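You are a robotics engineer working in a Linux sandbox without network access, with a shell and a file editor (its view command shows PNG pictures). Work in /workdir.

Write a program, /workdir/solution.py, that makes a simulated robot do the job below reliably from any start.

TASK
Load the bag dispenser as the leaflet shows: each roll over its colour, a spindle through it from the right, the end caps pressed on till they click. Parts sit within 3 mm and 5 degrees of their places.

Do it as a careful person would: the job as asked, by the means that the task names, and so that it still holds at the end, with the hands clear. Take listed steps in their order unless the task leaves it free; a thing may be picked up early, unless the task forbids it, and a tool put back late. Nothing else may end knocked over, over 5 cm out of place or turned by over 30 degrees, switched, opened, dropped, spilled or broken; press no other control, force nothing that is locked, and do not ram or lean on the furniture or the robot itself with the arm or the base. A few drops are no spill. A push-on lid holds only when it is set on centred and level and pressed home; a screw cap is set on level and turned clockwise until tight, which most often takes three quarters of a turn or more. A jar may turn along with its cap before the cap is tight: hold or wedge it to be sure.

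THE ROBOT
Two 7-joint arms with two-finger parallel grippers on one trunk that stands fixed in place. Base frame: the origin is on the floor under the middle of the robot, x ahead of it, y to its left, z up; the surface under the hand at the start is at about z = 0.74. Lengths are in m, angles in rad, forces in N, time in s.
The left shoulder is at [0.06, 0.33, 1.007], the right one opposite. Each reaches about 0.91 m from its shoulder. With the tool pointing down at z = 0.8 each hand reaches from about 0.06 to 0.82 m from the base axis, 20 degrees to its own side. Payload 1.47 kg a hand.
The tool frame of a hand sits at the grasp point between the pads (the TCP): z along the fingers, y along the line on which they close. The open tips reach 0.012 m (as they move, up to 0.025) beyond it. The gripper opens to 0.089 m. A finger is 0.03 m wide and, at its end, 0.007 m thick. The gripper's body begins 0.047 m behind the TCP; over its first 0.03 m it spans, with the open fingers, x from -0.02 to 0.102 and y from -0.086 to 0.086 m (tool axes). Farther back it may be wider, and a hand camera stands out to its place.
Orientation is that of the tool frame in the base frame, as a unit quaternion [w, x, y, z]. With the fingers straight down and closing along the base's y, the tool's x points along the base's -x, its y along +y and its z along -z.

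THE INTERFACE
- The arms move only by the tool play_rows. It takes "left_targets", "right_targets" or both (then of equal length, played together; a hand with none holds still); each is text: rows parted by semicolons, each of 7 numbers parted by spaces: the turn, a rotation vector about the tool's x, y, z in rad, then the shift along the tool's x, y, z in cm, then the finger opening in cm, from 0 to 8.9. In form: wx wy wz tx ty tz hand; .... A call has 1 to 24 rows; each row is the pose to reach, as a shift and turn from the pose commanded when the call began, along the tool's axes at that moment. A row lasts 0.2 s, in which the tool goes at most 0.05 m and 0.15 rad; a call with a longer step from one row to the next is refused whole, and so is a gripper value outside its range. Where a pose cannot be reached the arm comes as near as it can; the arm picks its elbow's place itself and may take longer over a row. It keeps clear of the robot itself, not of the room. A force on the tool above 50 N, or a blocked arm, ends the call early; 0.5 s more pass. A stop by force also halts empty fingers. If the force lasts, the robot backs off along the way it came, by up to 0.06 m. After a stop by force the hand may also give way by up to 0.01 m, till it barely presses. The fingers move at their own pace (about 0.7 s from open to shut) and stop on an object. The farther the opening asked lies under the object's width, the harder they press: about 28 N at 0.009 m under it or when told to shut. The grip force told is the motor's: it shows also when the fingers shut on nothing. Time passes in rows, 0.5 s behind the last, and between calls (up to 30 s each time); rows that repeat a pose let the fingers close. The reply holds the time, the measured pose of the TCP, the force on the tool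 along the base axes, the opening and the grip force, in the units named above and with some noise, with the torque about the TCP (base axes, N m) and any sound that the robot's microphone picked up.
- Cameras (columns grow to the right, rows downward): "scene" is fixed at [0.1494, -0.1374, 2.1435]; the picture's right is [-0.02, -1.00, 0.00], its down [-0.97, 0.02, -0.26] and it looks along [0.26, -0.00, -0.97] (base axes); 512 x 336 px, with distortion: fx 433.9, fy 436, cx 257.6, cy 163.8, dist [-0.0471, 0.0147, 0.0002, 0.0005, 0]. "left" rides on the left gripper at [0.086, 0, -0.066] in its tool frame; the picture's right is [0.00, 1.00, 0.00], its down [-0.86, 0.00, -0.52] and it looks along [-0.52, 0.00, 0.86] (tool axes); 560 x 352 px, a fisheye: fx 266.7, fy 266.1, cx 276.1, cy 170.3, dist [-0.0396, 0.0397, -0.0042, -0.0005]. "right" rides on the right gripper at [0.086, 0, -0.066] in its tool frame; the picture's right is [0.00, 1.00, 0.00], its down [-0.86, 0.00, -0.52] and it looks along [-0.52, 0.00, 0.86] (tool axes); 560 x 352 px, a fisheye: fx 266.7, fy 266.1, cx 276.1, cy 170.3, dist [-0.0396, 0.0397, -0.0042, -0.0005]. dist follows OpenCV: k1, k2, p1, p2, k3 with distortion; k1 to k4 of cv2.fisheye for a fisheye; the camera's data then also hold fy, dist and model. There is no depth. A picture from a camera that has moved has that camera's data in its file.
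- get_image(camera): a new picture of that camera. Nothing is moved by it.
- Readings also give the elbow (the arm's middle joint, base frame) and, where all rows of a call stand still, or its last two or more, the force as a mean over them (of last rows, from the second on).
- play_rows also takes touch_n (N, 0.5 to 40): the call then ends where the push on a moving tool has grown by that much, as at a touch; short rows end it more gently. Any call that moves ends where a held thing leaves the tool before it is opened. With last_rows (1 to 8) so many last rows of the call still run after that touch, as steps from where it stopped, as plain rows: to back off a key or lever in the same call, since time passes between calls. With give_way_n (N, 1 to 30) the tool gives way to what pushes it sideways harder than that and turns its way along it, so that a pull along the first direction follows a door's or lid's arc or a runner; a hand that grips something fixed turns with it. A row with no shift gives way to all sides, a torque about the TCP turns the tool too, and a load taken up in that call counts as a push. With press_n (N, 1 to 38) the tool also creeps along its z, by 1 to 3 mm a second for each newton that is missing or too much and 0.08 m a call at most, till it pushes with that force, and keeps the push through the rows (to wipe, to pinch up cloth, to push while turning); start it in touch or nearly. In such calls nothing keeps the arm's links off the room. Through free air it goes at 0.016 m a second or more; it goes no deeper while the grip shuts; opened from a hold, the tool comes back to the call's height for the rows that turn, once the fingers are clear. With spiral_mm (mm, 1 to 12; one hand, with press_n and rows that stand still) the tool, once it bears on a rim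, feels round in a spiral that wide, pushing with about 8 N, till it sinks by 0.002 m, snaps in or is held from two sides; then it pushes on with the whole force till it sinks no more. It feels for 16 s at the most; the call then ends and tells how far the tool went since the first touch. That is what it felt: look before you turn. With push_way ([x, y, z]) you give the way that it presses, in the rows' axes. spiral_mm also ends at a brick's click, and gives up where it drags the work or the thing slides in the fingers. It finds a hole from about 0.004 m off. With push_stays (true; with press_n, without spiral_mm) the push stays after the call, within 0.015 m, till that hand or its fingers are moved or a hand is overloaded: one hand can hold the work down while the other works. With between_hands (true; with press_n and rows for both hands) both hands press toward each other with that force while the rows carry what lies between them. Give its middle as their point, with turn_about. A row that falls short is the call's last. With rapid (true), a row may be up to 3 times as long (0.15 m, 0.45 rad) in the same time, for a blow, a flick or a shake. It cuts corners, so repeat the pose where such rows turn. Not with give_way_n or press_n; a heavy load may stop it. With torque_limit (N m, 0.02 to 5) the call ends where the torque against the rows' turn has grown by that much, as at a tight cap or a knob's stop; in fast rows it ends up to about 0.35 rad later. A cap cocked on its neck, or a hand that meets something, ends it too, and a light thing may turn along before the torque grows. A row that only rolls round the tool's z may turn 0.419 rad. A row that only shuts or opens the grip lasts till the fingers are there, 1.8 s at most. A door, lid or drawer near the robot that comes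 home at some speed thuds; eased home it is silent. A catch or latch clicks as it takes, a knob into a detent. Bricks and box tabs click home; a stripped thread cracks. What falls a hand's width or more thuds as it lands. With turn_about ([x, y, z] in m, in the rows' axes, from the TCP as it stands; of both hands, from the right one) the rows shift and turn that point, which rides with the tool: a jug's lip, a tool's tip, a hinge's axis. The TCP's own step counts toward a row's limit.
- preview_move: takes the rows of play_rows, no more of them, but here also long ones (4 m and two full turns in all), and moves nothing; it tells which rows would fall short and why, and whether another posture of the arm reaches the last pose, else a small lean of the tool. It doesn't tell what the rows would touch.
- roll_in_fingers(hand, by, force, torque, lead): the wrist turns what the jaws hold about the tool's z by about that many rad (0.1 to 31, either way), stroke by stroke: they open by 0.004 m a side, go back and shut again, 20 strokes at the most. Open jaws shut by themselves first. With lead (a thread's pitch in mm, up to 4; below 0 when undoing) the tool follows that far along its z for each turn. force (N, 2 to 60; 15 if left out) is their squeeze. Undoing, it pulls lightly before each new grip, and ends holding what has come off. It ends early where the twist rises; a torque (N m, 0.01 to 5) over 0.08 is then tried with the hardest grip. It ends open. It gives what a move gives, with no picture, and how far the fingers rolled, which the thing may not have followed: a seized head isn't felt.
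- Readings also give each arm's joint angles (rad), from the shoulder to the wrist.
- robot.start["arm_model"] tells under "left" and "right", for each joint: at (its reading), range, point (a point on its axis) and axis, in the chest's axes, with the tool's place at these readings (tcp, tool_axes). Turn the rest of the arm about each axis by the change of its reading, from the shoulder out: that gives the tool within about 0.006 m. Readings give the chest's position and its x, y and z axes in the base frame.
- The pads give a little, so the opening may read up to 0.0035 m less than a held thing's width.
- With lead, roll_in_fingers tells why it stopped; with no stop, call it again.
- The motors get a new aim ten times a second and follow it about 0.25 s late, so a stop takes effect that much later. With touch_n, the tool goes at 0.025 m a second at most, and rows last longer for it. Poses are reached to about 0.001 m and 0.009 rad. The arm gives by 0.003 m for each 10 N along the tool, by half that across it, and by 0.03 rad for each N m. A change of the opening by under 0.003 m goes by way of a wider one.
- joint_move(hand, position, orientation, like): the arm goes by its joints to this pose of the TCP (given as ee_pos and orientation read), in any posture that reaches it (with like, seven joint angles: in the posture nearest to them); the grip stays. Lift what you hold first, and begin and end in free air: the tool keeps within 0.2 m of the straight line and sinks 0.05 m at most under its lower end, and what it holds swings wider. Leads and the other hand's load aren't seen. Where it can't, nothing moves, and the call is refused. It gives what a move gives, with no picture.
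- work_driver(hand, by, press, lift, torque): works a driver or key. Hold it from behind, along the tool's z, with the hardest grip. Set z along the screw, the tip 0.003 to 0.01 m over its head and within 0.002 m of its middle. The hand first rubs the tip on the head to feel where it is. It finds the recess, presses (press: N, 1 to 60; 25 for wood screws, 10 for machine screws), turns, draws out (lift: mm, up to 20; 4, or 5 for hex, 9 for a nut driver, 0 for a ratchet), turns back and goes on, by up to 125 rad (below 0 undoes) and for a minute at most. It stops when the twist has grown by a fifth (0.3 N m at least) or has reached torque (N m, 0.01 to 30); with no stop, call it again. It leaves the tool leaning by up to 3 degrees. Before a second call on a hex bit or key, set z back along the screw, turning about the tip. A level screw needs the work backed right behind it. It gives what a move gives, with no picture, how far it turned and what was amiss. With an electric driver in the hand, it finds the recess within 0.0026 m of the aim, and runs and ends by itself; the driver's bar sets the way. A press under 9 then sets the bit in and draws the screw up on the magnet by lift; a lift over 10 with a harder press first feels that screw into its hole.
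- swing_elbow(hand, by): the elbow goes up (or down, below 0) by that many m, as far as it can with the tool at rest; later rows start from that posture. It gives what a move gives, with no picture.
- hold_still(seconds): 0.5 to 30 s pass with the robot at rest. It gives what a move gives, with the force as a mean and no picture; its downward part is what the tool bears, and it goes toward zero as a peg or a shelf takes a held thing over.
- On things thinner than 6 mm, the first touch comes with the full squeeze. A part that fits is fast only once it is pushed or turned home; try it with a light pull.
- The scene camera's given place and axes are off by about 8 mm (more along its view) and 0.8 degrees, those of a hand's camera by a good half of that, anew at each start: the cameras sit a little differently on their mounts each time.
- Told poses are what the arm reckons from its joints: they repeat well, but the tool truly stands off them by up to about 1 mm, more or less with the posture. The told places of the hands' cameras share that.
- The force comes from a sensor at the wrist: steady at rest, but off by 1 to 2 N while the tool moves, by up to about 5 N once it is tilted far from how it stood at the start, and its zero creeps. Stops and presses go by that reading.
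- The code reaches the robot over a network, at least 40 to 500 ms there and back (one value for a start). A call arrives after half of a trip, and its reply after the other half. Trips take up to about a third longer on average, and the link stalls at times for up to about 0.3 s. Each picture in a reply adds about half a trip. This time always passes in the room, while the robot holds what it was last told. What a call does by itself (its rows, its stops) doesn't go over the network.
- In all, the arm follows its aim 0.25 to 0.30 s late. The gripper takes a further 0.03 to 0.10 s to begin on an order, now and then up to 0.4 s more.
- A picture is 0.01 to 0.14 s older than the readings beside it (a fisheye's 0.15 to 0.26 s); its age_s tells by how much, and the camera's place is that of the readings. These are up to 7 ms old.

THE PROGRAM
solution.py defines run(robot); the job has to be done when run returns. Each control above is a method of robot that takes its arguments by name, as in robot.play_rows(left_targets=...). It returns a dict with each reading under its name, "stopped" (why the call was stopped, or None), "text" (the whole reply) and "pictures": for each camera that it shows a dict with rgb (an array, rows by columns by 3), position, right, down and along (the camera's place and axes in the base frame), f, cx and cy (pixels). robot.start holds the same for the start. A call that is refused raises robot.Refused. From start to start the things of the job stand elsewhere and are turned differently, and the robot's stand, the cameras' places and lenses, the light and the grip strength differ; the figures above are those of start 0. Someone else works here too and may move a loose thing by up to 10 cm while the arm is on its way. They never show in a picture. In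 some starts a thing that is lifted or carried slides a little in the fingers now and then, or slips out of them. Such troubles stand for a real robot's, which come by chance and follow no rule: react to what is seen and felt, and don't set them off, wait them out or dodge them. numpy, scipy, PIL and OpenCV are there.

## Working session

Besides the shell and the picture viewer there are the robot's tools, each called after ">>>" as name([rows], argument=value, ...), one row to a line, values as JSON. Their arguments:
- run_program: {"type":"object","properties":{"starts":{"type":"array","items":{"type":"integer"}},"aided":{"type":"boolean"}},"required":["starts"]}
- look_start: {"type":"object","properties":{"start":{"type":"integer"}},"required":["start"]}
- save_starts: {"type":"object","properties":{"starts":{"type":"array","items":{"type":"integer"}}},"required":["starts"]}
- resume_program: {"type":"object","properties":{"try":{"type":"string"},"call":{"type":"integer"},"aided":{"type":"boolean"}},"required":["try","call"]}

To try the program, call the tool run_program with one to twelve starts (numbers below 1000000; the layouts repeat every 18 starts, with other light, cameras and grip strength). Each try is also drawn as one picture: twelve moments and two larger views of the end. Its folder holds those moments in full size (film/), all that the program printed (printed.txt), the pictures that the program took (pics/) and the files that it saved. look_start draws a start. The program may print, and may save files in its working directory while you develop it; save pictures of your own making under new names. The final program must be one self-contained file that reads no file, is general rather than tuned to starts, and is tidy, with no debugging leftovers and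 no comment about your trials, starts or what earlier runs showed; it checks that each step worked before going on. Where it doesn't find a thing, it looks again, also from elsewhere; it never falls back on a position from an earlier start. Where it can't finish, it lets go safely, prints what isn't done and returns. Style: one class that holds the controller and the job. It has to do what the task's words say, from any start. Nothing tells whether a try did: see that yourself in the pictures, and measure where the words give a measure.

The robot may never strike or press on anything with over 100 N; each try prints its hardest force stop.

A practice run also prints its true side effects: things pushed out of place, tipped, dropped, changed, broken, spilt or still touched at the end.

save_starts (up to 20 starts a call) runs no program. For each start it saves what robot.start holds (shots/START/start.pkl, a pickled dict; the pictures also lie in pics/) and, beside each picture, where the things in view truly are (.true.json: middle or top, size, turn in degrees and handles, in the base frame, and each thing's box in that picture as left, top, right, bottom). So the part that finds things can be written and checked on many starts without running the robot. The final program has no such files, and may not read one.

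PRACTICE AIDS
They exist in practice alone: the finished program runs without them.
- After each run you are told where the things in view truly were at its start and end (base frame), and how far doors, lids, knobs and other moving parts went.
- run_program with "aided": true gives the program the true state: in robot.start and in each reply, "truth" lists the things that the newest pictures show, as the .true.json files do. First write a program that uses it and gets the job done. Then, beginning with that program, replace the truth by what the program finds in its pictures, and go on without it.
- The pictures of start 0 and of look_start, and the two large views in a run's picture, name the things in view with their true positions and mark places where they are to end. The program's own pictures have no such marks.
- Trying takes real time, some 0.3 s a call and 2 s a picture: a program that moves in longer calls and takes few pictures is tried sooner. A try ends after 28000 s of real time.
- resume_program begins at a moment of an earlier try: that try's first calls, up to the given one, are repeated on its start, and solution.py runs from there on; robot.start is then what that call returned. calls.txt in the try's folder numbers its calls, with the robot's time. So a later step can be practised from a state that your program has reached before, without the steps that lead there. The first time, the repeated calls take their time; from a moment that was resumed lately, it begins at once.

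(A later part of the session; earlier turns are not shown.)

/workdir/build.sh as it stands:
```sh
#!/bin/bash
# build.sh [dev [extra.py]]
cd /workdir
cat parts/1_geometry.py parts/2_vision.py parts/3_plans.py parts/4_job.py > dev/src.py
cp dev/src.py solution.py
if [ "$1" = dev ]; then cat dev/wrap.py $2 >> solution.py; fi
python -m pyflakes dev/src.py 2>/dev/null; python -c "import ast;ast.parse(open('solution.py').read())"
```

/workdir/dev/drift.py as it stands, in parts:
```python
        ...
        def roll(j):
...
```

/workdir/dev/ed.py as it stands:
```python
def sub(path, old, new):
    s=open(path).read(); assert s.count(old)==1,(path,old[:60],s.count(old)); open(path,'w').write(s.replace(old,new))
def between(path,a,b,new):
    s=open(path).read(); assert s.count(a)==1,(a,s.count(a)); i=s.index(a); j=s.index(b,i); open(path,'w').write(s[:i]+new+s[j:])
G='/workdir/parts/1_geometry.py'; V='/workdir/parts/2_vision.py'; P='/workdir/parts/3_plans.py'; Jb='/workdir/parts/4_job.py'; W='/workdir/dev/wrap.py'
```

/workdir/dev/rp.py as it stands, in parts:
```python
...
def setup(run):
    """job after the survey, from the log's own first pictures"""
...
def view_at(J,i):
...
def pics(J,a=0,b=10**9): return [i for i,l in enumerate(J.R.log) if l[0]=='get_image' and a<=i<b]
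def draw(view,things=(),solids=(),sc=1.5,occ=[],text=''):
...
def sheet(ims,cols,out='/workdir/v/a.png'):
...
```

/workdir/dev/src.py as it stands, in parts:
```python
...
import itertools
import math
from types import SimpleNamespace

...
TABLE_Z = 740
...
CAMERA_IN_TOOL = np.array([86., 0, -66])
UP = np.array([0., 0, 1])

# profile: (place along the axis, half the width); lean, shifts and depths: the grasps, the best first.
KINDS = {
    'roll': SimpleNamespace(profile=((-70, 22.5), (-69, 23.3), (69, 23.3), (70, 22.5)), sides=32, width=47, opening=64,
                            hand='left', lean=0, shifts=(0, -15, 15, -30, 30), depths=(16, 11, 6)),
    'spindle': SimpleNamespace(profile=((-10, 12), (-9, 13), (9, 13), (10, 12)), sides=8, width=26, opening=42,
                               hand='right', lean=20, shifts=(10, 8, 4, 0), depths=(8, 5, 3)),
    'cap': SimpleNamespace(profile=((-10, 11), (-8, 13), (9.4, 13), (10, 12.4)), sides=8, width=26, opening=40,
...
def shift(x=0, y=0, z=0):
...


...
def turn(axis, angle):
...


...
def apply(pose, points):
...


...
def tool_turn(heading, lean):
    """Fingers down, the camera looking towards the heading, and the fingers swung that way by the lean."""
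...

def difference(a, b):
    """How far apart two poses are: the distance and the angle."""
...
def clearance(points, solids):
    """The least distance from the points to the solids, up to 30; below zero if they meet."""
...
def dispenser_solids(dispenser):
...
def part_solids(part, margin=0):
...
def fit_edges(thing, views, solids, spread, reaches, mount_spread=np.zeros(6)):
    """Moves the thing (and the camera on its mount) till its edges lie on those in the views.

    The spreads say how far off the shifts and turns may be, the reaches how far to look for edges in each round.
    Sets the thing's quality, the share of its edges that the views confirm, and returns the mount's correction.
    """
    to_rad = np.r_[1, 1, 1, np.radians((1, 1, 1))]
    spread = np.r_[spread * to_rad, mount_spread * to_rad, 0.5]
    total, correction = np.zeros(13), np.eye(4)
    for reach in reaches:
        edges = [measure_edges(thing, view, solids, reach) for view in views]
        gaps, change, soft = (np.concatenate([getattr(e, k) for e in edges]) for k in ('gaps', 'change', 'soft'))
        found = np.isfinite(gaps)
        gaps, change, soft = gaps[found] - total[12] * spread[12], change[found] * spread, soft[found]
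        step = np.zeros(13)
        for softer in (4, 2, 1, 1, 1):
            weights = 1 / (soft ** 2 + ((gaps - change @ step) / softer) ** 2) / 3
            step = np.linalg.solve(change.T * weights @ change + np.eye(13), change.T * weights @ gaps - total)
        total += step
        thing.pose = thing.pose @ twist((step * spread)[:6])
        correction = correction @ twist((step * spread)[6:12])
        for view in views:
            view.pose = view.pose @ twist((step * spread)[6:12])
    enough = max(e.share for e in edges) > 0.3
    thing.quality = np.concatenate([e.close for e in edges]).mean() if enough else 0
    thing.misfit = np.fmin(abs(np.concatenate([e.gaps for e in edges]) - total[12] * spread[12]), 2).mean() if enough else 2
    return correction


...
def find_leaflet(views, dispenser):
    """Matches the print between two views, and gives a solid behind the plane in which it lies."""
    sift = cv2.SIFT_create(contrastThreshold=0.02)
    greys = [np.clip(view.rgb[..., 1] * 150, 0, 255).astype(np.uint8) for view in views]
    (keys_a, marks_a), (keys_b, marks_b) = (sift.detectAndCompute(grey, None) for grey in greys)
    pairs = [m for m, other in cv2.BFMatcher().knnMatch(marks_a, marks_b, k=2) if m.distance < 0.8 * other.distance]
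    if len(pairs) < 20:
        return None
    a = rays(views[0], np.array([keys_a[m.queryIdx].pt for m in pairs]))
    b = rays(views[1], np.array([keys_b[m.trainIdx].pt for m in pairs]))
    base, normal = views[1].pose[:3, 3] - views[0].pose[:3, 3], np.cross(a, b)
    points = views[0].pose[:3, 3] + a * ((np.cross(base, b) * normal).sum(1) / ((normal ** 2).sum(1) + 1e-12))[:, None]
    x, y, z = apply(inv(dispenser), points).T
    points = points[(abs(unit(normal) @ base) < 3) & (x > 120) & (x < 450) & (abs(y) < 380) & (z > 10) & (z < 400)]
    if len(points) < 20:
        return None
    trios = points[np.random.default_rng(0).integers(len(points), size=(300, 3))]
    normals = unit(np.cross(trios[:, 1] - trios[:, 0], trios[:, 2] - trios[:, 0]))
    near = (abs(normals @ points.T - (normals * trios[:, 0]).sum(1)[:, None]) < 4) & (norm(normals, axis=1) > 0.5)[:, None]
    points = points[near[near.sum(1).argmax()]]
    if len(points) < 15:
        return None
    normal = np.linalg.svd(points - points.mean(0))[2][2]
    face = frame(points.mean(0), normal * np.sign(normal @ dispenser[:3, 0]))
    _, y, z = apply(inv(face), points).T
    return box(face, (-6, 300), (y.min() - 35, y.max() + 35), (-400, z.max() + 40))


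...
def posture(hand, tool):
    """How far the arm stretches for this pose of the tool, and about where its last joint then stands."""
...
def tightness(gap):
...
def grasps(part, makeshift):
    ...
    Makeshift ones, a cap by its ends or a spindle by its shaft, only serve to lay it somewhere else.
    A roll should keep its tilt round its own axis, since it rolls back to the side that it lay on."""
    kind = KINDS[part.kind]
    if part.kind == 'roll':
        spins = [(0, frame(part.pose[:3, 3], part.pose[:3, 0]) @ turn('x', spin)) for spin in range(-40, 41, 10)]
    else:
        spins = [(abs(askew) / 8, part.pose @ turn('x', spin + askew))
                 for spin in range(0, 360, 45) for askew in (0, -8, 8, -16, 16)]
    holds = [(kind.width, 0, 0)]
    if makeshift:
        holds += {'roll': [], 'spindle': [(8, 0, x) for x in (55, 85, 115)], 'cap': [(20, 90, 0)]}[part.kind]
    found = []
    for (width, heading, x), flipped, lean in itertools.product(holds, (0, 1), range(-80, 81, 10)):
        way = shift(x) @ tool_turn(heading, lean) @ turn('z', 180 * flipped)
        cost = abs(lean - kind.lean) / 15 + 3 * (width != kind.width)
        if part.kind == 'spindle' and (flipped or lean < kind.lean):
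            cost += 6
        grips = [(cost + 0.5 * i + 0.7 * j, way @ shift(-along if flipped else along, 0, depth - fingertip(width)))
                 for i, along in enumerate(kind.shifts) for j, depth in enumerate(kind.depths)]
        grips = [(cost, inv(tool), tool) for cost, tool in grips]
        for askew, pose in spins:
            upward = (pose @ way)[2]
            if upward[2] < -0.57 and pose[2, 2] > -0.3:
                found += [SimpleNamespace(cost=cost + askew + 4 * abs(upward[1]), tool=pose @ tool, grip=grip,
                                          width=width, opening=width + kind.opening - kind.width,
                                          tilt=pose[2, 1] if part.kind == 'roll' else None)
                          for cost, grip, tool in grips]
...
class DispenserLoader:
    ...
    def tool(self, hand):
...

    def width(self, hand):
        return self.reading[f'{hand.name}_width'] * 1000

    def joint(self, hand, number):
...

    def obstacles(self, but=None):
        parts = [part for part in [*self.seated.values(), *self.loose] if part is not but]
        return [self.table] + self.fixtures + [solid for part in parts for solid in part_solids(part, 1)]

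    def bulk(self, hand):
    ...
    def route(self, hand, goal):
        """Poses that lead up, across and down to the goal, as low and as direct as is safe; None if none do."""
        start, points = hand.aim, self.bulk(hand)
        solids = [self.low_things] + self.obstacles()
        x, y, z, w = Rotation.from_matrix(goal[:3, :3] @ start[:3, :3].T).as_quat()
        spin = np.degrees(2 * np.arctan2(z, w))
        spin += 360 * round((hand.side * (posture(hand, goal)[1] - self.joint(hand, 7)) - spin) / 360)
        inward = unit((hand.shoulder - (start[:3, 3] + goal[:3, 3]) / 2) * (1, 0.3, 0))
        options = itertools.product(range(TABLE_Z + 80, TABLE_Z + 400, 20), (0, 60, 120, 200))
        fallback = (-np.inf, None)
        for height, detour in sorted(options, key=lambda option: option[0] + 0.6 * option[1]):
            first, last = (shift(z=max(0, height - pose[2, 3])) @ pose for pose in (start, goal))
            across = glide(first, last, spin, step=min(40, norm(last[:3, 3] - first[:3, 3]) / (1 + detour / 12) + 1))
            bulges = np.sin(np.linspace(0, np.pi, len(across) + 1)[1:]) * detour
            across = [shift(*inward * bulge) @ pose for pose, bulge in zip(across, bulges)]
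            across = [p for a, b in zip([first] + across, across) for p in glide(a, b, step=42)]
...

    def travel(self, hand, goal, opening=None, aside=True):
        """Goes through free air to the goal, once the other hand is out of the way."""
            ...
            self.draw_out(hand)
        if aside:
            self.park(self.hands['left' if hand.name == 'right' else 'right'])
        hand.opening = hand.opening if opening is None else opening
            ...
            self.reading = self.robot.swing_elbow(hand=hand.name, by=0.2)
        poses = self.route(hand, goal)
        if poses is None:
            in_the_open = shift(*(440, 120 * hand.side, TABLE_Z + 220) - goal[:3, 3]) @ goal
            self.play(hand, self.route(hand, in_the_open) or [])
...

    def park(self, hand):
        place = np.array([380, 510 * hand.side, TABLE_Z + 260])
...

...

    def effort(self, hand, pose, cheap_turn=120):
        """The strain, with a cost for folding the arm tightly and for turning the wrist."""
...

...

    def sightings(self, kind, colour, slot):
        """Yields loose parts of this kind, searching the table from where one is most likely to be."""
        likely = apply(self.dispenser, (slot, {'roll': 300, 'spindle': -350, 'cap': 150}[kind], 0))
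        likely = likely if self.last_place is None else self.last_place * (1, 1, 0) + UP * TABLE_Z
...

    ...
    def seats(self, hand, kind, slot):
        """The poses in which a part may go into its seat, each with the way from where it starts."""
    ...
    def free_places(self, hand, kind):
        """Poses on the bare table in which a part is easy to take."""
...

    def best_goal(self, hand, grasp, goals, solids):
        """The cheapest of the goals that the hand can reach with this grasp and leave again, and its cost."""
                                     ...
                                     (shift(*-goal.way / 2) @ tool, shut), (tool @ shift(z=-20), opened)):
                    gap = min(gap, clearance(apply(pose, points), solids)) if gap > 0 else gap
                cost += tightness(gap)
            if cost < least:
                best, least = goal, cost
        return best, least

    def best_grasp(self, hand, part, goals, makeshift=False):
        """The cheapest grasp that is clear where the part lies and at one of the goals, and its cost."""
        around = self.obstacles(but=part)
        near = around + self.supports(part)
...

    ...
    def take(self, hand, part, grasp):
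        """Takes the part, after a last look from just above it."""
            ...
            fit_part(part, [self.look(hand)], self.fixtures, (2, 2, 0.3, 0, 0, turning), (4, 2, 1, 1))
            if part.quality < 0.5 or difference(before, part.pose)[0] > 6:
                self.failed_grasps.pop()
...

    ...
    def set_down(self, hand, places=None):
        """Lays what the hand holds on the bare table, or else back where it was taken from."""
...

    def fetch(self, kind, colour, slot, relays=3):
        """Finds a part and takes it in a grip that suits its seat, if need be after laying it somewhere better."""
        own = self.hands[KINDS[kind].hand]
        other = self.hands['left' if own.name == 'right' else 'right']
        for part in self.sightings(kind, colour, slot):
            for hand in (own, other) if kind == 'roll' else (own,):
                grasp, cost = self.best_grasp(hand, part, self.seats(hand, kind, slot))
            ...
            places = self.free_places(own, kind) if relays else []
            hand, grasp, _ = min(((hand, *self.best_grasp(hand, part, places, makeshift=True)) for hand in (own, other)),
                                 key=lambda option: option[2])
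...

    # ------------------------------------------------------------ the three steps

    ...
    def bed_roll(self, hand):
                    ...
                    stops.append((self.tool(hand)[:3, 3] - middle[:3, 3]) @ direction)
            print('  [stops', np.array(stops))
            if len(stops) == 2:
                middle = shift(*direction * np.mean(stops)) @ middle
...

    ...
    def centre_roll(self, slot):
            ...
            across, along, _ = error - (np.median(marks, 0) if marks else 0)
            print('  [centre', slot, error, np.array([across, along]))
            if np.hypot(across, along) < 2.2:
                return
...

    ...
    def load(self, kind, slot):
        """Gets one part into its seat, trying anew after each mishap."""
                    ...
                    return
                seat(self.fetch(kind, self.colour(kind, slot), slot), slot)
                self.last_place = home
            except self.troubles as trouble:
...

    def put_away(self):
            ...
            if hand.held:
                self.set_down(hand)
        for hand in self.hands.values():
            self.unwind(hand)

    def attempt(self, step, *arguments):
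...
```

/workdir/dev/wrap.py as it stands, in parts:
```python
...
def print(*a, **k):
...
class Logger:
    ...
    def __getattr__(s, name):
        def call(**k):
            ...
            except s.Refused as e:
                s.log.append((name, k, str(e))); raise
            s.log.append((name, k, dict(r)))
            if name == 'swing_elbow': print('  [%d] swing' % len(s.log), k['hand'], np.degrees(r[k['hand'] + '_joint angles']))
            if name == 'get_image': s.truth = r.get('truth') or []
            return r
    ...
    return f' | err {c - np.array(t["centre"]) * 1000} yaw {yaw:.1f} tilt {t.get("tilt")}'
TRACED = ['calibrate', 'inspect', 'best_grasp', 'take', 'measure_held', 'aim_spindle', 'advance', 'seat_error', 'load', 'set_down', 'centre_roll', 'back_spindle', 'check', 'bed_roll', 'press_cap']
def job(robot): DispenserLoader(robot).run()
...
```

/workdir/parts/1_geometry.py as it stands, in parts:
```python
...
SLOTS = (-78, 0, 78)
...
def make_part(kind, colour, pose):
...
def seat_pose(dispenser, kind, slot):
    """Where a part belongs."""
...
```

```bash
cd /workdir/dev && cat > t34.py <<'EOF'
import pickle,glob,numpy as np,sys
np.set_printoptions(precision=0,suppress=True,linewidth=200)
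for d in sorted(glob.glob('/workdir/runs/01[5-9]*')):
    try: L=pickle.load(open(d+'/log.pkl','rb'))
    except Exception: continue
    out=d.split('/')[-1]
    for h in('left','right'):
        Q=np.degrees([l[2][h+'_joint angles'] for l in L if not isinstance(l[2],str) and h+'_joint angles' in l[2]])
        out+=f' {h} j1 {Q[:,0].min():.0f}..{Q[:,0].max():.0f} j2 {Q[:,1].min():.0f}..{Q[:,1].max():.0f} j3 {Q[:,2].min():.0f}..{Q[:,2].max():.0f} j5 {Q[:,4].min():.0f}..{Q[:,4].max():.0f} |'
    print(out, sum(l[0]=='joint_move' for l in L), sum(l[0]=='swing_elbow' for l in L))
M=L[0][2]['arm_model']
for h in('left','right'):
    print(h,[np.degrees(j['range']) for j in M[h]['joints']] if 'joints' in M[h] else M[h])
EOF
python t34.py
```

```text
015_start30 left j1 -1..85 j2 -40..69 j3 -68..39 j5 -32..94 | right j1 -81..149 j2 -53..68 j3 -145..67 j5 -56..52 | 2 6
015_start32 left j1 1..92 j2 -49..60 j3 -62..17 j5 -39..92 | right j1 -3..50 j2 -33..45 j3 -54..-3 j5 -24..69 | 0 4
015_start37 left j1 -26..98 j2 -49..59 j3 -67..54 j5 -38..108 | right j1 -60..170 j2 -53..42 j3 -152..52 j5 -43..53 | 1 12
015_start38 left j1 22..91 j2 -34..62 j3 -74..4 j5 -29..83 | right j1 -8..83 j2 -34..44 j3 -66..-13 j5 -26..62 | 0 8
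015_start39 left j1 7..91 j2 -48..64 j3 -70..16 j5 -69..85 | right j1 -85..138 j2 -50..62 j3 -142..65 j5 -56..43 | 1 4
015_start40 left j1 -7..79 j2 -37..67 j3 -71..11 j5 -28..97 | right j1 -66..151 j2 -65..55 j3 -149..57 j5 -49..56 | 2 7
015_start41 left j1 9..82 j2 -44..65 j3 -69..14 j5 -35..89 | right j1 -75..102 j2 -28..49 j3 -139..69 j5 -37..46 | 1 3
015_start42 left j1 -7..85 j2 -32..78 j3 -68..58 j5 -23..102 | right j1 -144..121 j2 -43..56 j3 -132..133 j5 -121..54 | 1 8
016_start32 left j1 1..97 j2 -49..58 j3 -63..12 j5 -39..82 | right j1 2..57 j2 -33..46 j3 -57..-4 j5 -24..67 | 0 3
016_start39 left j1 -12..77 j2 -36..62 j3 -69..21 j5 -27..70 | right j1 -81..105 j2 -29..40 j3 -142..65 j5 -43..30 | 1 2
016_start40 left j1 -6..67 j2 -34..75 j3 -48..60 j5 -46..90 | right j1 -143..96 j2 -43..56 j3 -135..133 j5 -31..55 | 1 6
016_start42 left j1 6..118 j2 -32..67 j3 -151..9 j5 -43..83 | right j1 -21..83 j2 -39..56 j3 -84..2 j5 -114..49 | 0 8
016_start48 left j1 6..118 j2 -34..67 j3 -152..9 j5 -26..81 | right j1 -25..82 j2 -39..43 j3 -83..12 j5 -30..51 | 0 6
016_start55 left j1 -9..121 j2 -48..60 j3 -107..9 j5 -33..87 | right j1 -9..65 j2 -35..40 j3 -64..4 j5 -26..45 | 0 8
017_start56 left j1 6..69 j2 -28..66 j3 -66..16 j5 -25..72 | right j1 -72..63 j2 -41..46 j3 -66..54 j5 -32..79 | 0 2
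017_start57 left j1 -22..80 j2 -39..70 j3 -67..57 j5 -31..81 | right j1 -80..106 j2 -27..39 j3 -142..64 j5 -43..128 | 1 5
017_start58 left j1 -142..176 j2 -116..62 j3 -141..148 j5 -124..84 | right j1 -68..82 j2 -39..76 j3 -67..78 j5 -63..68 | 1 83
017_start59 left j1 14..77 j2 -40..65 j3 -61..-4 j5 -48..79 | right j1 -14..65 j2 -31..53 j3 -84..-10 j5 -22..62 | 0 7
017_start60 left j1 6..78 j2 -40..67 j3 -67..34 j5 -32..112 | right j1 -14..69 j2 -30..65 j3 -80..10 j5 -121..81 | 0 5
017_start61 left j1 -25..90 j2 -49..59 j3 -61..49 j5 -39..63 | right j1 -19..51 j2 -33..35 j3 -54..8 j5 -25..99 | 0 2
left {'at': [1.43152, -0.86184, -0.76009, 2.14431, -0.55554, 1.67901, -2.33036], 'range': [[-3.05433, 3.05433], [-2.02458, 2.05949], [-3.05433, 3.05433], [-0.05236, 3.15905], [-3.05433, 3.05433], [-1.65806, 3.10669], [-3.05433, 3.05433]], 'point': [[0.06, 0.33, 0.0], [0.06, 0.33, 0.0], [0.0291, 0.5502, 0.1908], [0.0684, 0.5307, 0.2196], [0.3277, 0.3174, 0.3224], [0.3277, 0.3174, 0.3224], [0.3803, 0.2624, 0.2255]], 'axis': [[0.0, 0.0, -1.0], [0.9903, 0.1388, 0.0], [0.1054, -0.7517, -0.6511], [0.6555, 0.5448, -0.523], [-0.6853, 0.7201, -0.1088], [0.7242, 0.6895, 0.0015], [-0.0017, -0.0004, 1.0]], 'slides': [False, False, False, False, False, False, False], 'tcp': [0.3805, 0.2625, 0.0757], 'tool_axes': [[-1.0, -0.0012, -0.0017], [-0.0012, 1.0, 0.0004], [0.0017, 0.0004, -1.0]]}
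right {'at': [0.64874, -0.11711, -0.13491, 1.99631, -0.01553, 1.26205, -2.62166], 'range': [[-3.05433, 3.05433], [-2.02458, 2.05949], [-3.05433, 3.05433], [-0.05236, 3.15905], [-3.05433, 3.05433], [-1.65806, 3.10669], [-3.05433, 3.05433]], 'point': [[0.06, -0.33, 0.0], [0.06, -0.33, 0.0], [0.0327, -0.3507, 0.291], [0.0782, -0.3251, 0.2971], [0.3824, -0.1525, 0.2666], [0.3824, -0.1525, 0.2666], [0.4483, -0.1147, 0.1695]], 'axis': [[0.0, 0.0, 1.0], [-0.6042, 0.7968, 0.0], [-0.0931, -0.0706, 0.9932], [-0.4922, 0.8703, 0.0157], [0.8267, 0.4731, -0.3045], [-0.4964, 0.8681, 0.001], [-0.0011, 0.0005, -1.0]], 'slides': [False, False, False, False, False, False, False], 'tcp': [0.4481, -0.1146, 0.0197], 'tool_axes': [[-1.0, 0.0005, 0.0011], [0.0005, 1.0, 0.0005], [-0.0011, 0.0005, -1.0]]}
```

```bash
cd /workdir/dev && cat kin.py | head -60; grep -n "swing\|Trying\|That did" ../runs/017_start58/trace.txt | cut -c1-170 | head -70
```

```text
class Arm:
    def __init__(s,m,chest):
        s.q0=np.array(m['at']); s.lim=np.array(m['range']); s.pt=np.array(m['point'])+chest
        s.ax=np.array(m['axis']); s.ax/=np.linalg.norm(s.ax,axis=1)[:,None]
        s.tcp=np.array(m['tcp'])+chest; s.R=Rot.from_matrix(np.array(m['tool_axes']).T).as_matrix()
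    def fk(s,q):
        R=np.eye(3); t=np.zeros(3); P=[];A=[]
        Rs=Rot.from_rotvec(s.ax*(np.array(q)-s.q0)[:,None]).as_matrix()
        for i in range(7):
            P.append(R@s.pt[i]+t); A.append(R@s.ax[i])
            t=t+R@(s.pt[i]-Rs[i]@s.pt[i]); R=R@Rs[i]
        return R@s.tcp+t,R@s.R,np.array(P),np.array(A)
    def ik(s,p,R,q,pref=None,n=100):
        q=np.array(q,float); pref=q.copy() if pref is None else np.array(pref,float)
        for it in range(n):
            p1,R1,P,A=s.fk(q)
            e=np.r_[p-p1,0.3*Rot.from_matrix(R@R1.T).as_rotvec()]
            J=np.vstack([np.cross(A,p1-P).T,0.3*A.T])
            Ji=J.T@np.linalg.inv(J@J.T+1e-4*np.eye(6))
            dq=Ji@e+(0.2 if it<n-15 else 0)*(np.eye(7)-Ji@J)@(pref-q)
            q=np.clip(q+dq*min(1,0.3/max(1e-9,np.abs(dq).max())),s.lim[:,0]+0.03,s.lim[:,1]-0.03)
        return q,np.linalg.norm(e)
2:  [5] swing right [  70.    14.4  -49.1   89.4    4.    73.8 -136.3]
3:  [12] swing right [ 69.   16.4 -52.6 126.4  31.3  21.  -22.5]
4:  [15] swing right [ 52.5  23.  -38.1 103.   16.2  59.6  52.3]
11:Trying again: the roll slipped out of the left hand.
21:  [76] swing right [ -22.8   30.2   27.1  107.7   49.3   37.8 -136.9]
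51:Trying again: the spindle slipped out of the right hand.
162:Trying again: no cap was found that can be taken.
199:  [561] swing left [-32.9   3.3  64.7 108.4  -3.   70.1 122.9]
204:  [568] swing left [-46.7   8.6  81.2 107.9  -8.8  71.1 127.2]
205:  [571] swing left [ -4.5 -12.3  28.2 121.4   6.1  69.5 111. ]
213:Trying again: no cap was found that can be taken.
220:  [653] swing left [ 20.5  30.5  18.8  90.2 -19.9  48.1  32.7]
239:  [684] swing left [-38.3   4.4  70.8 108.   -4.7  70.5 124.4]
242:  [691] swing left [ 24.8  38.3  17.4  84.3 -22.7  46.8  36.4]
251:  [709] swing left [  3.3  33.3  38.  124.   30.2 -17.5 114.4]
271:Trying again: no cap was found that can be taken.
278:  [843] swing left [ 17.8  31.1  22.4  90.1 -22.3  48.6  34. ]
297:  [874] swing left [-46.8   8.7  81.4 107.9  -9.   71.  127.8]
298:  [877] swing left [ 22.3  22.5  18.1  89.7  -7.1  54.  131.6]
319:  [914] swing left [-27.6   2.9  59.3 108.1  -2.7  70.4 122.6]
336:Trying again: no cap was found that can be taken.
345:  [1060] swing left [130.7 -13.4 -93.7 107.7 -14.2  71.9 131.4]
347:Trying again: the left hand did not get there: out of reach.
348:  [1066] swing left [175.2 -76.9 -91.1  71.2 -80.6  86.3 116.9]
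349:  [1069] swing left [ 170.2  -21.5 -140.5   94.9  -15.7   53.9  123.5]
351:Trying again: the left hand did not get there: out of reach.
352:  [1073] swing left [175.3 -77.2 -94.1  61.6 -68.8  82.4  76.7]
353:  [1076] swing left [ 168.6  -31.7 -133.5   82.6  -25.3   60.8   97.2]
355:Trying again: the left hand did not get there: out of reach.
356:  [1080] swing left [175.4 -72.9 -93.4  58.2 -66.2  90.4 127.5]
357:  [1083] swing left [ 163.2  -31.3 -135.6   84.4  -11.    62.8  130.5]
366:  [1096] swing left [130.  -11.7 -93.9 108.2 -12.2  71.3 129.8]
368:Trying again: the left hand did not get there: out of reach.
369:  [1102] swing left [175.2 -76.8 -91.3  71.1 -80.7  86.1 117.6]
370:  [1105] swing left [ 170.5  -21.8 -141.    94.5  -15.7   54.1  123.1]
372:Trying again: the left hand did not get there: out of reach.
373:  [1109] swing left [175.3 -78.5 -92.   61.2 -71.   83.5  77.6]
374:  [1112] swing left [ 169.6  -31.4 -134.9   82.5  -24.3   60.7   96.6]
376:Trying again: the left hand did not get there: out of reach.
378:  [1116] swing left [175.4 -72.9 -93.5  58.3 -66.2  90.3 127.8]
381:  [1119] swing left [ 136.6  -96.8  -85.8  128.4 -112.3   60.7  175.2]
383:That did not work: the left hand did not get there: out of reach.
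384:  [1121] swing left [ 143.9 -115.6  -76.2  120.6 -124.    75.1  175.4]
386:That did not work: the left hand did not get there: out of reach.
387:  [1123] swing left [ 144.1 -115.6  -76.   119.9 -123.9   74.9  175.6]
389:That did not work: the left hand did not get there: out of reach.
390:  [1125] swing left [ 144.3 -115.6  -75.9  119.5 -123.8   74.8  175.4]
391:  [1128] swing left [ 173.3  -41.5 -122.7   67.7  -33.8   87.2  134.6]
393:Trying again: the left hand did not get there: out of reach.
394:  [1132] swing left [175.3 -76.  -92.3  71.  -79.9  86.2 110.9]
395:  [1135] swing left [ 174.5  -40.7 -124.4   67.6  -32.8   87.3  134.4]
397:Trying again: the left hand did not get there: out of reach.
398:  [1139] swing left [175.6 -76.8 -91.   70.7 -81.3  87.4 112.7]
399:  [1142] swing left [ 172.1  -42.1 -120.4   68.5  -35.4   87.3  135.7]
401:Trying again: the left hand did not get there: out of reach.
402:  [1146] swing left [175.4 -78.7 -91.7  61.2 -71.2  83.5  77. ]
403:  [1149] swing left [166.7 -59.  -92.1  65.9 -60.8 100.4 145.1]
404:  [1152] swing left [ 174.   -54.2 -118.6   84.1  -56.4   58.   155.1]
406:Trying again: the left hand did not get there: out of reach.
407:  [1154] swing left [175.4 -76.5 -91.6  71.1 -80.9  86.8 113. ]
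408:  [1157] swing left [ 174.3  -41.1 -124.2   67.2  -32.7   87.3  134. ]
410:Trying again: the left hand did not get there: out of reach.
411:  [1161] swing left [175.3 -77.8 -93.3  61.2 -69.5  82.5  78.8]
412:  [1164] swing left [ 172.4  -43.2 -118.8   67.4  -37.1   88.7  136.7]
414:Trying again: the left hand did not get there: out of reach.
415:  [1168] swing left [175.2 -78.4 -92.1  61.6 -71.3  83.3  78.1]
416:  [1171] swing left [ 172.   -44.1 -117.9   66.6  -37.7   89.5  136.2]
418:Trying again: the left hand did not get there: out of reach.
419:  [1175] swing left [175.2 -76.5 -95.5  61.6 -67.5  81.3  77.5]
420:  [1178] swing left [ 174.8  -40.5 -125.8   67.3  -31.9   87.1  133.8]
```

```bash
cd /workdir/dev && cat > e30.py <<'EOF'
from ed import *
sub(Jb,'''    def obstacles(self, but=None):
        parts = [part for part in [*self.seated.values(), *self.loose] if part is not but]
        return [self.table] + self.fixtures + [solid for part in parts for solid in part_solids(part, 1)]
''','''    def obstacles(self, hand, but=None):
        """What the hand has to keep clear of. Each arm reckons the dispenser's place a little differently."""
        fixtures = self.fixtures if hand.dispenser is None else dispenser_solids(hand.dispenser) + self.fixtures[-1:]
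        parts = [part for part in [*self.seated.values(), *self.loose] if part is not but]
        return [self.table] + fixtures + [solid for part in parts for solid in part_solids(part, 1)]
''')
s=open(Jb).read()
s=s.replace('self.obstacles(but=part)','self.obstacles(hand, but=part)').replace('self.obstacles()','self.obstacles(hand)')
open(Jb,'w').write(s)
between(Jb,'''        if aside:
            self.park(self.hands['left' if''','''        poses = self.route(hand, goal)
        if poses is None:
            in_the_open''','''        if 57 < abs(self.joint(hand, 3)) < 95:
            self.reading = self.robot.swing_elbow(hand=hand.name, by=0.2)
        if aside:
            self.park(self.other(hand))
            for each in self.hands.values():
                self.unwind(each)
        hand.opening = hand.opening if opening is None else opening
''')
between(Jb,'''    def park(self, hand):''','''    def effort(''','''    def parking_pose(self, hand):
        poses = [shift(380, 510 * hand.side, TABLE_Z + 260) @ tool_turn(heading, 0) for heading in range(0, 360, 15)]
        return min(poses, key=lambda pose: self.effort(hand, pose))

    def park(self, hand):
        goal = self.parking_pose(hand)
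        if difference(self.tool(hand), goal)[0] > 20:
            self.travel(hand, goal, aside=False)

    def unwind(self, hand):
        """Takes an arm whose shoulder has come far round aside, and there back to its usual posture."""
        if abs(self.joint(hand, 1)) < 125 and abs(self.joint(hand, 3)) < 95:
            return
        try:
            self.park(hand)
        finally:
            if self.tool(hand)[2, 3] > TABLE_Z + 160:
                goal = self.parking_pose(hand)
                with contextlib.suppress(self.robot.Refused):
                    self.reading = self.robot.joint_move(
                        hand=hand.name, position=(goal[:3, 3] / 1000).tolist(),
                        orientation=np.roll(Rotation.from_matrix(goal[:3, :3]).as_quat(), 1).tolist(),
                        like=np.radians([*USUAL_POSTURE, posture(hand, goal)[1]]).tolist())
                hand.aim = self.tool(hand)

''')
sub(Jb,'''    def width(self, hand):''','''    def other(self, hand):
        return self.hands['left' if hand.name == 'right' else 'right']

    def width(self, hand):''')
sub(Jb,'''        other = self.hands['left' if own.name == 'right' else 'right']
''','''        both = own, self.other(own)
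''')
sub(Jb,"for hand in (own, other) if kind == 'roll' else (own,):","for hand in both if kind == 'roll' else (own,):")
sub(Jb,"makeshift=True)) for hand in (own, other)),","makeshift=True)) for hand in both),")
sub(Jb,'''                self.set_down(hand)
        for hand in self.hands.values():
            self.unwind(hand)
''','''                self.set_down(hand)
''')
sub(Jb,'''    def best_goal(self, hand, grasp, goals, solids):''','''    def best_goal(self, hand, grasp, goals, solids, slack=0):''')
sub(Jb,'''                    gap = min(gap, clearance(apply(pose, points), solids)) if gap > 0 else gap
                cost += tightness(gap)
            if cost < least:
                best, least = goal, cost''','''                    gap = min(gap, clearance(apply(pose, points), solids) + slack) if gap > 0 else gap
                cost += tightness(gap)
            if cost < least:
                best, least = goal, cost''')
sub(Jb,'''goal = self.best_goal(hand, hand.grasp, goals, self.obstacles(hand))[0]
        if goal is None''','''goal = self.best_goal(hand, hand.grasp, goals, self.obstacles(hand), slack=0.8)[0]
        if goal is None''')
sub(Jb,'''if self.best_goal(hand, hand.grasp, places, self.obstacles(hand))[0]:''','''if self.best_goal(hand, hand.grasp, places, self.obstacles(hand), slack=0.8)[0]:''')
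sub(Jb,"difference(before, part.pose)[0] > 6:","difference(before, part.pose)[0] > 7:")
sub(G,'''UP = np.array([0., 0, 1])
''','''USUAL_POSTURE = (10, 0, -10, 115, 0, 70)
UP = np.array([0., 0, 1])
''')
sub(G,"import math\n","")
EOF
python e30.py; cd .. ; ./build.sh; grep -n "math\." parts/*; cd dev; python - <<'EOF'
import pickle,glob,numpy as np
np.set_printoptions(precision=0,suppress=True,linewidth=200)
for d in sorted(glob.glob('/workdir/runs/016*'))[:4]:
    L=pickle.load(open(d+'/log.pkl','rb'))
    for h,s in(('left',1),('right',-1)):
        Q=np.unique(np.degrees([l[2][h+'_joint angles'] for l in L if not isinstance(l[2],str) and h+'_joint angles' in l[2] and np.linalg.norm(np.array(l[2][h+'_ee_pos'])-(.38,.51*s,1.0))<.02]).round(-1),axis=0)
        print(d[-7:],h,*Q[:4])
EOF
```

```text
start32 left [   0.  -20.  -30.  130.  -10.   70. -110.] [ 20. -30. -40. 130. -20.  70. -30.] [ 40. -40. -50. 130. -30.  80.  40.] [ 50. -50. -60. 130. -40.  80. -80.]
start32 right [  0. -20. -30. 130. -10.  70.  40.] [ 10. -30. -40. 130. -20.  70.  90.] [ 20. -30. -40. 130. -20.  70.  50.] [ 20. -30. -40. 130. -20.  70.  90.]
start39 left [  0. -20. -30. 130. -10.  70. -20.] [ 30. -40. -50. 130. -30.  80. -90.] [ 30. -30. -50. 130. -30.  70.  50.]
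start39 right [-70. -30.  40. 130.  20.  70.  90.] [-60. -20.  30. 130.  10.  70.  70.] [-60. -20.  30. 130.  10.  70.  80.] [-50. -20.  20. 130.  10.  70. -20.]
start40 left [ 10. -30. -30. 130. -10.  70. -30.] [  10.  -20.  -30.  130.  -10.   70. -110.] [ 30. -30. -50. 130. -30.  70.  70.]
start40 right [-140.   40.  130.  130.  -30.   80.   10.] [-80. -30.  40. 130.  20.  70.  40.] [ 30. -40. -50. 130. -30.  80.  70.] [ 30. -40. -50. 130. -30.  80.  90.]
start42 left [  10.  -20.  -30.  130.  -10.   70. -110.] [ 20. -30. -50. 130. -20.  70. -40.] [ 30. -30. -50. 130. -20.  70. -40.] [ 120.   20. -150.  130.   10.   70.  -10.]
start42 right [ -0. -20. -20. 130. -10.  70.  70.] [ -0. -20. -20. 130. -10.  70.  80.] [ 40. -40. -50. 130. -30.  80. 130.]
```

```bash
cd /workdir/dev && sed -i 's/USUAL_POSTURE = (10, 0, -10, 115, 0, 70)/USUAL_POSTURE = (0, -20, -25, 130, 0, 70)/' ../parts/1_geometry.py && cd .. && ./build.sh && cd dev && grep -n "inspect \['cap" ../runs/017_start58/trace.txt | cut -c1-170 | head -12; cat > t35.py <<'EOF'
from rp import *
J=setup('017_start58'); h=J.hands['left']
print(J.dispenser[:3,3])
for s in SLOTS:
    J.seated['roll',s]=make_part('roll','blue',seat_pose(J.dispenser,'roll',s))
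    J.seated['spindle',s]=make_part('spindle','orange',seat_pose(J.dispenser,'spindle',s))
I=pics(J,520,660)
sheet([draw(v:=view_at(J,i),[],sc=1,occ=J.fixtures) for i in I[:9]],3)
EOF
python t35.py
```

```text
85:  [254-260] inspect ['cap', 'orange'] [558.2 -18.1 753.3] axis [ 17.8 -98.4  -1.6] q 1.00 | err [-1.8 -1.1  0.3] yaw 1.3 tilt 90 (3.6s)
95:  [281-285] inspect ['cap', 'orange'] [633.6 -87.  752. ] axis [  7.5 -99.7   1.1] q 0.96 | err [-1.4 -2.  -1. ] yaw 1.3 tilt 90 (1.8s)
99:  [287-293] inspect ['cap', 'orange'] [718.6  -4.6 753.1] axis [ 83.5 -55.   -0.3] q 1.00 | err [-1.4 -1.6  0.1] yaw 0.6 tilt 90 (3.6s)
109:  [316-320] inspect ['cap', 'orange'] [633.4 -86.9 753.1] axis [  7.6 -99.7  -1.4] q 1.00 | err [-1.6 -1.9  0.1] yaw 1.3 tilt 90 (1.4s)
113:  [322-326] inspect ['cap', 'orange'] [633.8 -86.1 753.7] axis [  8.2 -99.6  -2. ] q 0.98 | err [-1.2 -1.1  0.7] yaw 1.7 tilt 90 (1.4s)
117:  [330-334] inspect ['cap', 'orange'] [633.7 -86.8 753.7] axis [  9.1 -99.5  -3.8] q 0.92 | err [-1.3 -1.8  0.7] yaw 2.2 tilt 90 (1.7s)
121:  [336-340] inspect ['cap', 'orange'] [633.9 -86.7 753.3] axis [  9.2 -99.6  -2. ] q 0.98 | err [-1.1 -1.7  0.3] yaw 2.3 tilt 90 (1.4s)
125:  [344-348] inspect ['cap', 'orange'] [633.5 -87.4 752.2] axis [  8.9 -99.6   2. ] q 1.00 | err [-1.5 -2.4 -0.8] yaw 2.1 tilt 90 (1.5s)
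129:  [350-354] inspect ['cap', 'orange'] [633.3 -86.8 753.4] axis [  7.8 -99.7   0.9] q 0.94 | err [-1.7 -1.8  0.4] yaw 1.5 tilt 90 (1.3s)
133:  [358-362] inspect ['cap', 'orange'] [633.6 -86.8 754.1] axis [ 10.1 -99.5  -0.9] q 0.96 | err [-1.4 -1.8  1.1] yaw 2.8 tilt 90 (1.5s)
137:  [364-368] inspect ['cap', 'orange'] [633.7 -86.8 753. ] axis [  9.1 -99.5  -3.2] q 0.94 | err [-1.3 -1.8  0. ] yaw 2.2 tilt 90 (1.6s)
141:  [372-376] inspect ['cap', 'orange'] [633.5 -87.3 753.5] axis [  8.3 -99.7  -0.5] q 1.00 | err [-1.5 -2.3  0.5] yaw 1.7 tilt 90 (1.5s)
[ 608.49 -176.12  740.08]
```

View /workdir/v/a.png

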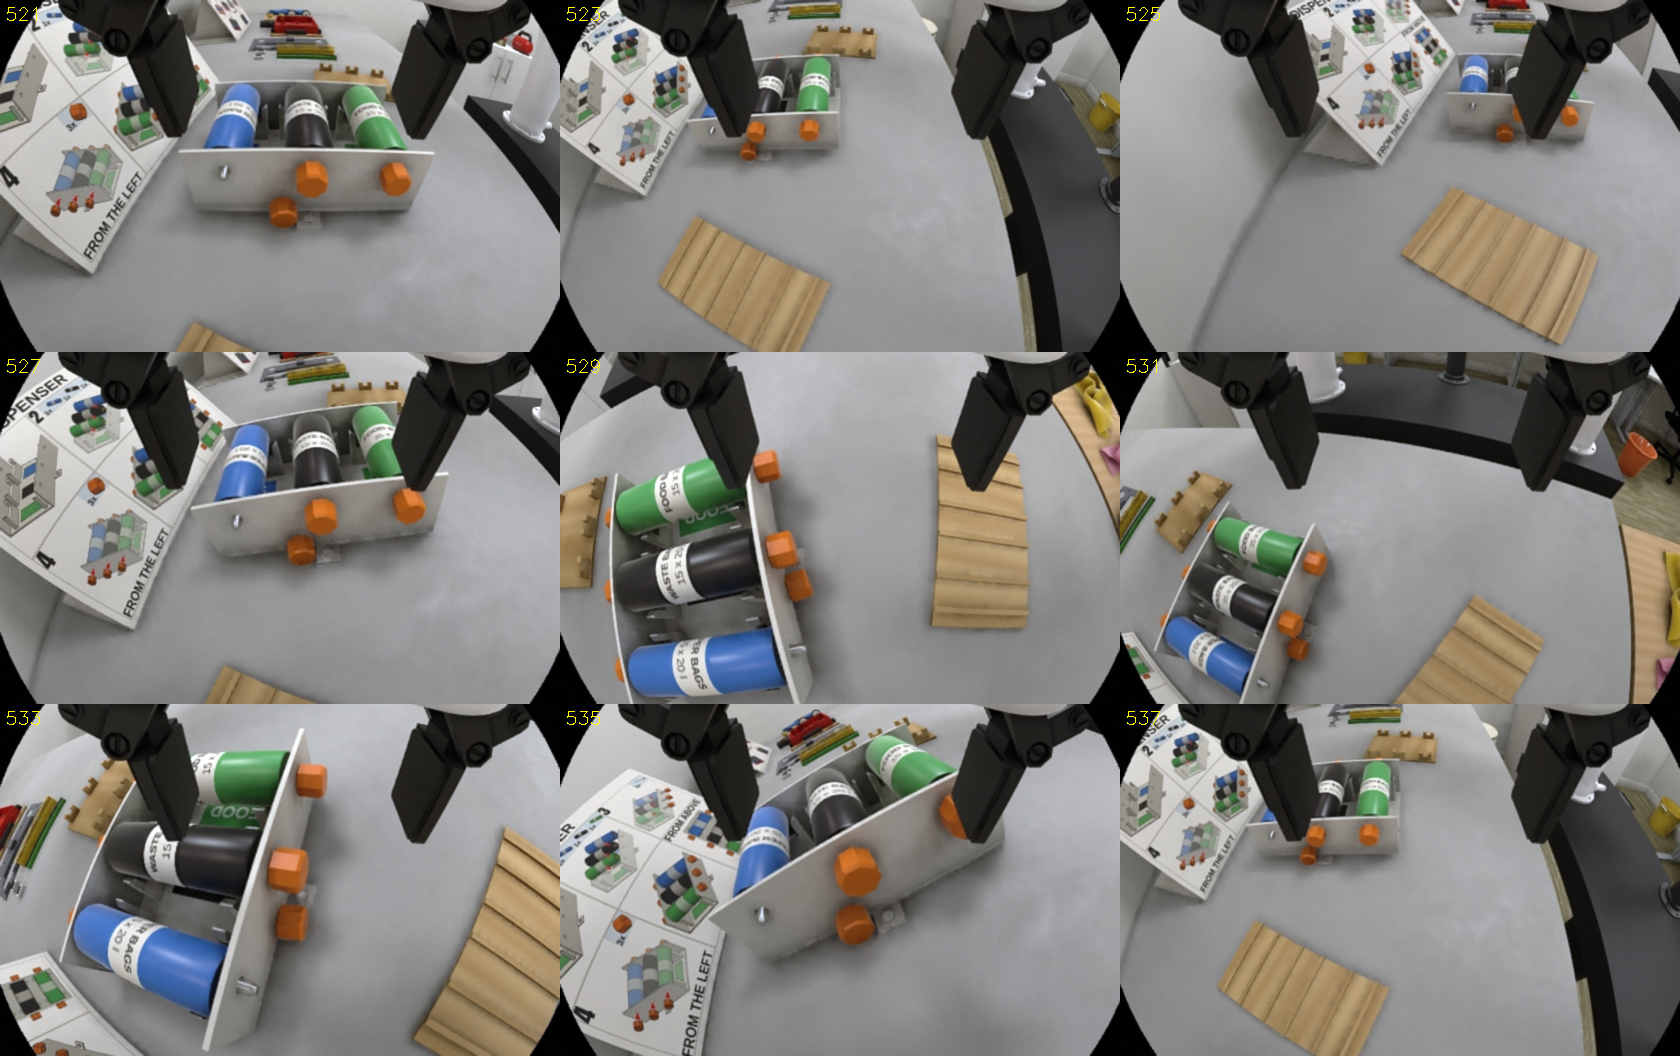

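```bash
cd /workdir/dev && cat > e31.py <<'EOF'
from ed import *
sub(P,'''    holds = [(kind.width, 0, 0)]
    if makeshift:
''','''    holds, shifts, depths = [(kind.width, 0, 0)], kind.shifts, kind.depths
    if makeshift and part.kind == 'cap':
        shifts, depths = (*shifts, 4, 17), (*depths, -1, -3)
    if makeshift:
''')
sub(P,"in enumerate(kind.shifts) for j, depth in enumerate(kind.depths)]","in enumerate(shifts) for j, depth in enumerate(depths)]")
EOF
cat > t36.py <<'EOF'
from rp import *
from multiprocessing import Pool
J=setup('017_start58'); h=J.hands['left']
def one(a):
    ncaps,x,gap,yaw=a
    J.seated={}
    for i,s in enumerate(SLOTS):
        J.seated['roll',s]=make_part('roll','blue',seat_pose(J.dispenser,'roll',s))
        J.seated['spindle',s]=make_part('spindle','orange',seat_pose(J.dispenser,'spindle',s))
        if i<ncaps: J.seated['cap',s]=make_part('cap','orange',seat_pose(J.dispenser,'cap',s))
    ext=10*abs(np.sin(np.radians(yaw)))+13*abs(np.cos(np.radians(yaw)))
    part=make_part('cap','orange',J.dispenser@shift(x,78.5+ext+gap,13)@turn('z',yaw)); J.loose=[part]
    places=[SimpleNamespace(cost=abs(p)/5,pose=J.dispenser@shift(-130,190,13+3*(p!=0))@turn('z',-90+y)@turn('y',p),way=-50*UP) for y in(0,-35,35) for p in(0,-12,12,-25,25)]
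    t=time.time(); g,c=J.best_grasp(h,part,places,makeshift=True)
    return f'{c:4.0f}',time.time()-t
if __name__=='__main__':
  with Pool(4) as P:
    for ncaps in(0,2):
      for yaw in(-90,90,0,45):
        R=P.map(one,[(ncaps,x,0.5,yaw) for x in(-100,-78,-55,-40,-25,25,40,60,78,100)])
        print(ncaps,yaw,*[r[0] for r in R],'t %.0f'%max(r[1] for r in R),flush=True)
EOF
nproc; python t36.py; python e31.py; cd ..; ./build.sh; cd dev; python t36.py
```

```text
2
0 -90    2    1    2    1    2    2    1    4    4    8 t 1
0 90    6    5    6    5    6    6    5    7    8   11 t 2
0 0    7    7    7    7    7    7    7    8   10   11 t 3
0 45  inf  inf  inf  inf  inf  inf  inf  inf  inf  inf t 5
2 -90  inf  inf  inf  inf  inf  inf  inf    4    5    8 t 8
2 90  inf  inf  inf  inf  inf  inf  inf    7    9   11 t 7
2 0   15   11   15   10   15   15   10    9   10   11 t 8
2 45  inf  inf  inf  inf  inf  inf  inf  inf  inf  inf t 5
0 -90    2    1    2    1    2    2    1    3    4    6 t 1
0 90    6    5    6    5    6    6    5    7    8    9 t 2
0 0    7    7    7    7    7    7    7    8    8    8 t 4
0 45  inf  inf  inf  inf  inf  inf  inf  inf  inf  inf t 11
2 -90    9    5    9    6    9    9    5    3    5    6 t 9
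2 90   12   10   12   10   12   12   10    7    8    9 t 15
2 0    9    9    9    8    9    9    8    8    8    8 t 6
2 45  inf  inf  inf  inf  inf  inf  inf  inf  inf  inf t 11
```

```bash
cd /workdir/dev && cat > e32.py <<'EOF'
from ed import *
between(Jb,'''    def fetch(self, kind, colour, slot, relays=3):''','''    # ------------------------------------------------------------ the three steps''','''    def fetch(self, kind, slot, relays=3):
        """Finds a part and takes it in a grip that suits its seat, if need be after laying it somewhere better.
        Gives the hand that holds it, or None if the search was in vain."""
        own = self.hands[KINDS[kind].hand]
        both = own, self.other(own)
        for part in self.sightings(kind, slot):
            for hand in both if kind == 'roll' else (own,):
                grasp, cost = self.best_grasp(hand, part, self.seats(hand, kind, slot))
                if cost < 14:
                    self.take(hand, part, grasp)
                    return hand
            places = self.free_places(own, kind) if relays else []
            options = [(hand, *self.best_grasp(hand, part, places, makeshift=True)) for hand in both]
            hand, grasp, _ = min(options, key=lambda option: option[2])
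            if grasp:
                self.take(hand, part, grasp)
                self.set_down(hand, places)
                return self.fetch(kind, slot, relays - 1)
        return None

''')
sub(Jb,'''    def sightings(self, kind, colour, slot):
        """Yields loose parts of this kind, searching the table from where one is most likely to be."""
''','''    def sightings(self, kind, slot):
        """Yields loose parts that suit this seat, searching the table from where one is most likely to be."""
        colour = self.colour(kind, slot)
''')
sub(Jb,'''                seat(self.fetch(kind, self.colour(kind, slot), slot), slot)
''','''                hand = self.fetch(kind, slot) or self.fetch(kind, slot)
                if hand is None:
                    print(f'No {kind} was found that can be taken.')
                    return
                seat(hand, slot)
''')
sub(Jb,"            print('  [stops', np.array(stops))\n","")
sub(Jb,"            print('  [centre', slot, error, np.array([across, along]))\n","")
sub(V,'''    enough = max(e.share for e in edges) > 0.3
    thing.quality = np.concatenate([e.close for e in edges]).mean() if enough else 0
    thing.misfit = np.fmin(abs(np.concatenate([e.gaps for e in edges]) - total[12] * spread[12]), 2).mean() if enough else 2
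''','''    thing.quality, thing.misfit = 0, 2
    if max(e.share for e in edges) > 0.3:
        thing.quality = np.concatenate([e.close for e in edges]).mean()
        thing.misfit = np.fmin(abs(np.concatenate([e.gaps for e in edges]) - total[12] * spread[12]), 2).mean()
''')
sub(V,'''    near = (abs(normals @ points.T - (normals * trios[:, 0]).sum(1)[:, None]) < 4) & (norm(normals, axis=1) > 0.5)[:, None]
''','''    near = abs(normals @ points.T - (normals * trios[:, 0]).sum(1)[:, None]) < 4
    near[norm(normals, axis=1) < 0.5] = False
''')
sub(W,"'bed_roll', 'press_cap']","'bed_roll', 'press_cap', 'parking_pose'][:-1]")
sub(W,"""            if name == 'get_image':""","""            if name == 'joint_move': print('  [%d] unwound' % len(s.log), k['hand'], np.degrees(r[k['hand'] + '_joint angles']), r['stopped'])
            if name == 'get_image':""")
sub(W,"s.log.append((name, k, str(e))); raise","s.log.append((name, k, str(e))); print('refused', name, e); raise")
EOF
python e32.py; cd ..; ./build.sh dev; awk 'length>120{print FILENAME": "FNR}' parts/*
```

```text
(no output)
```

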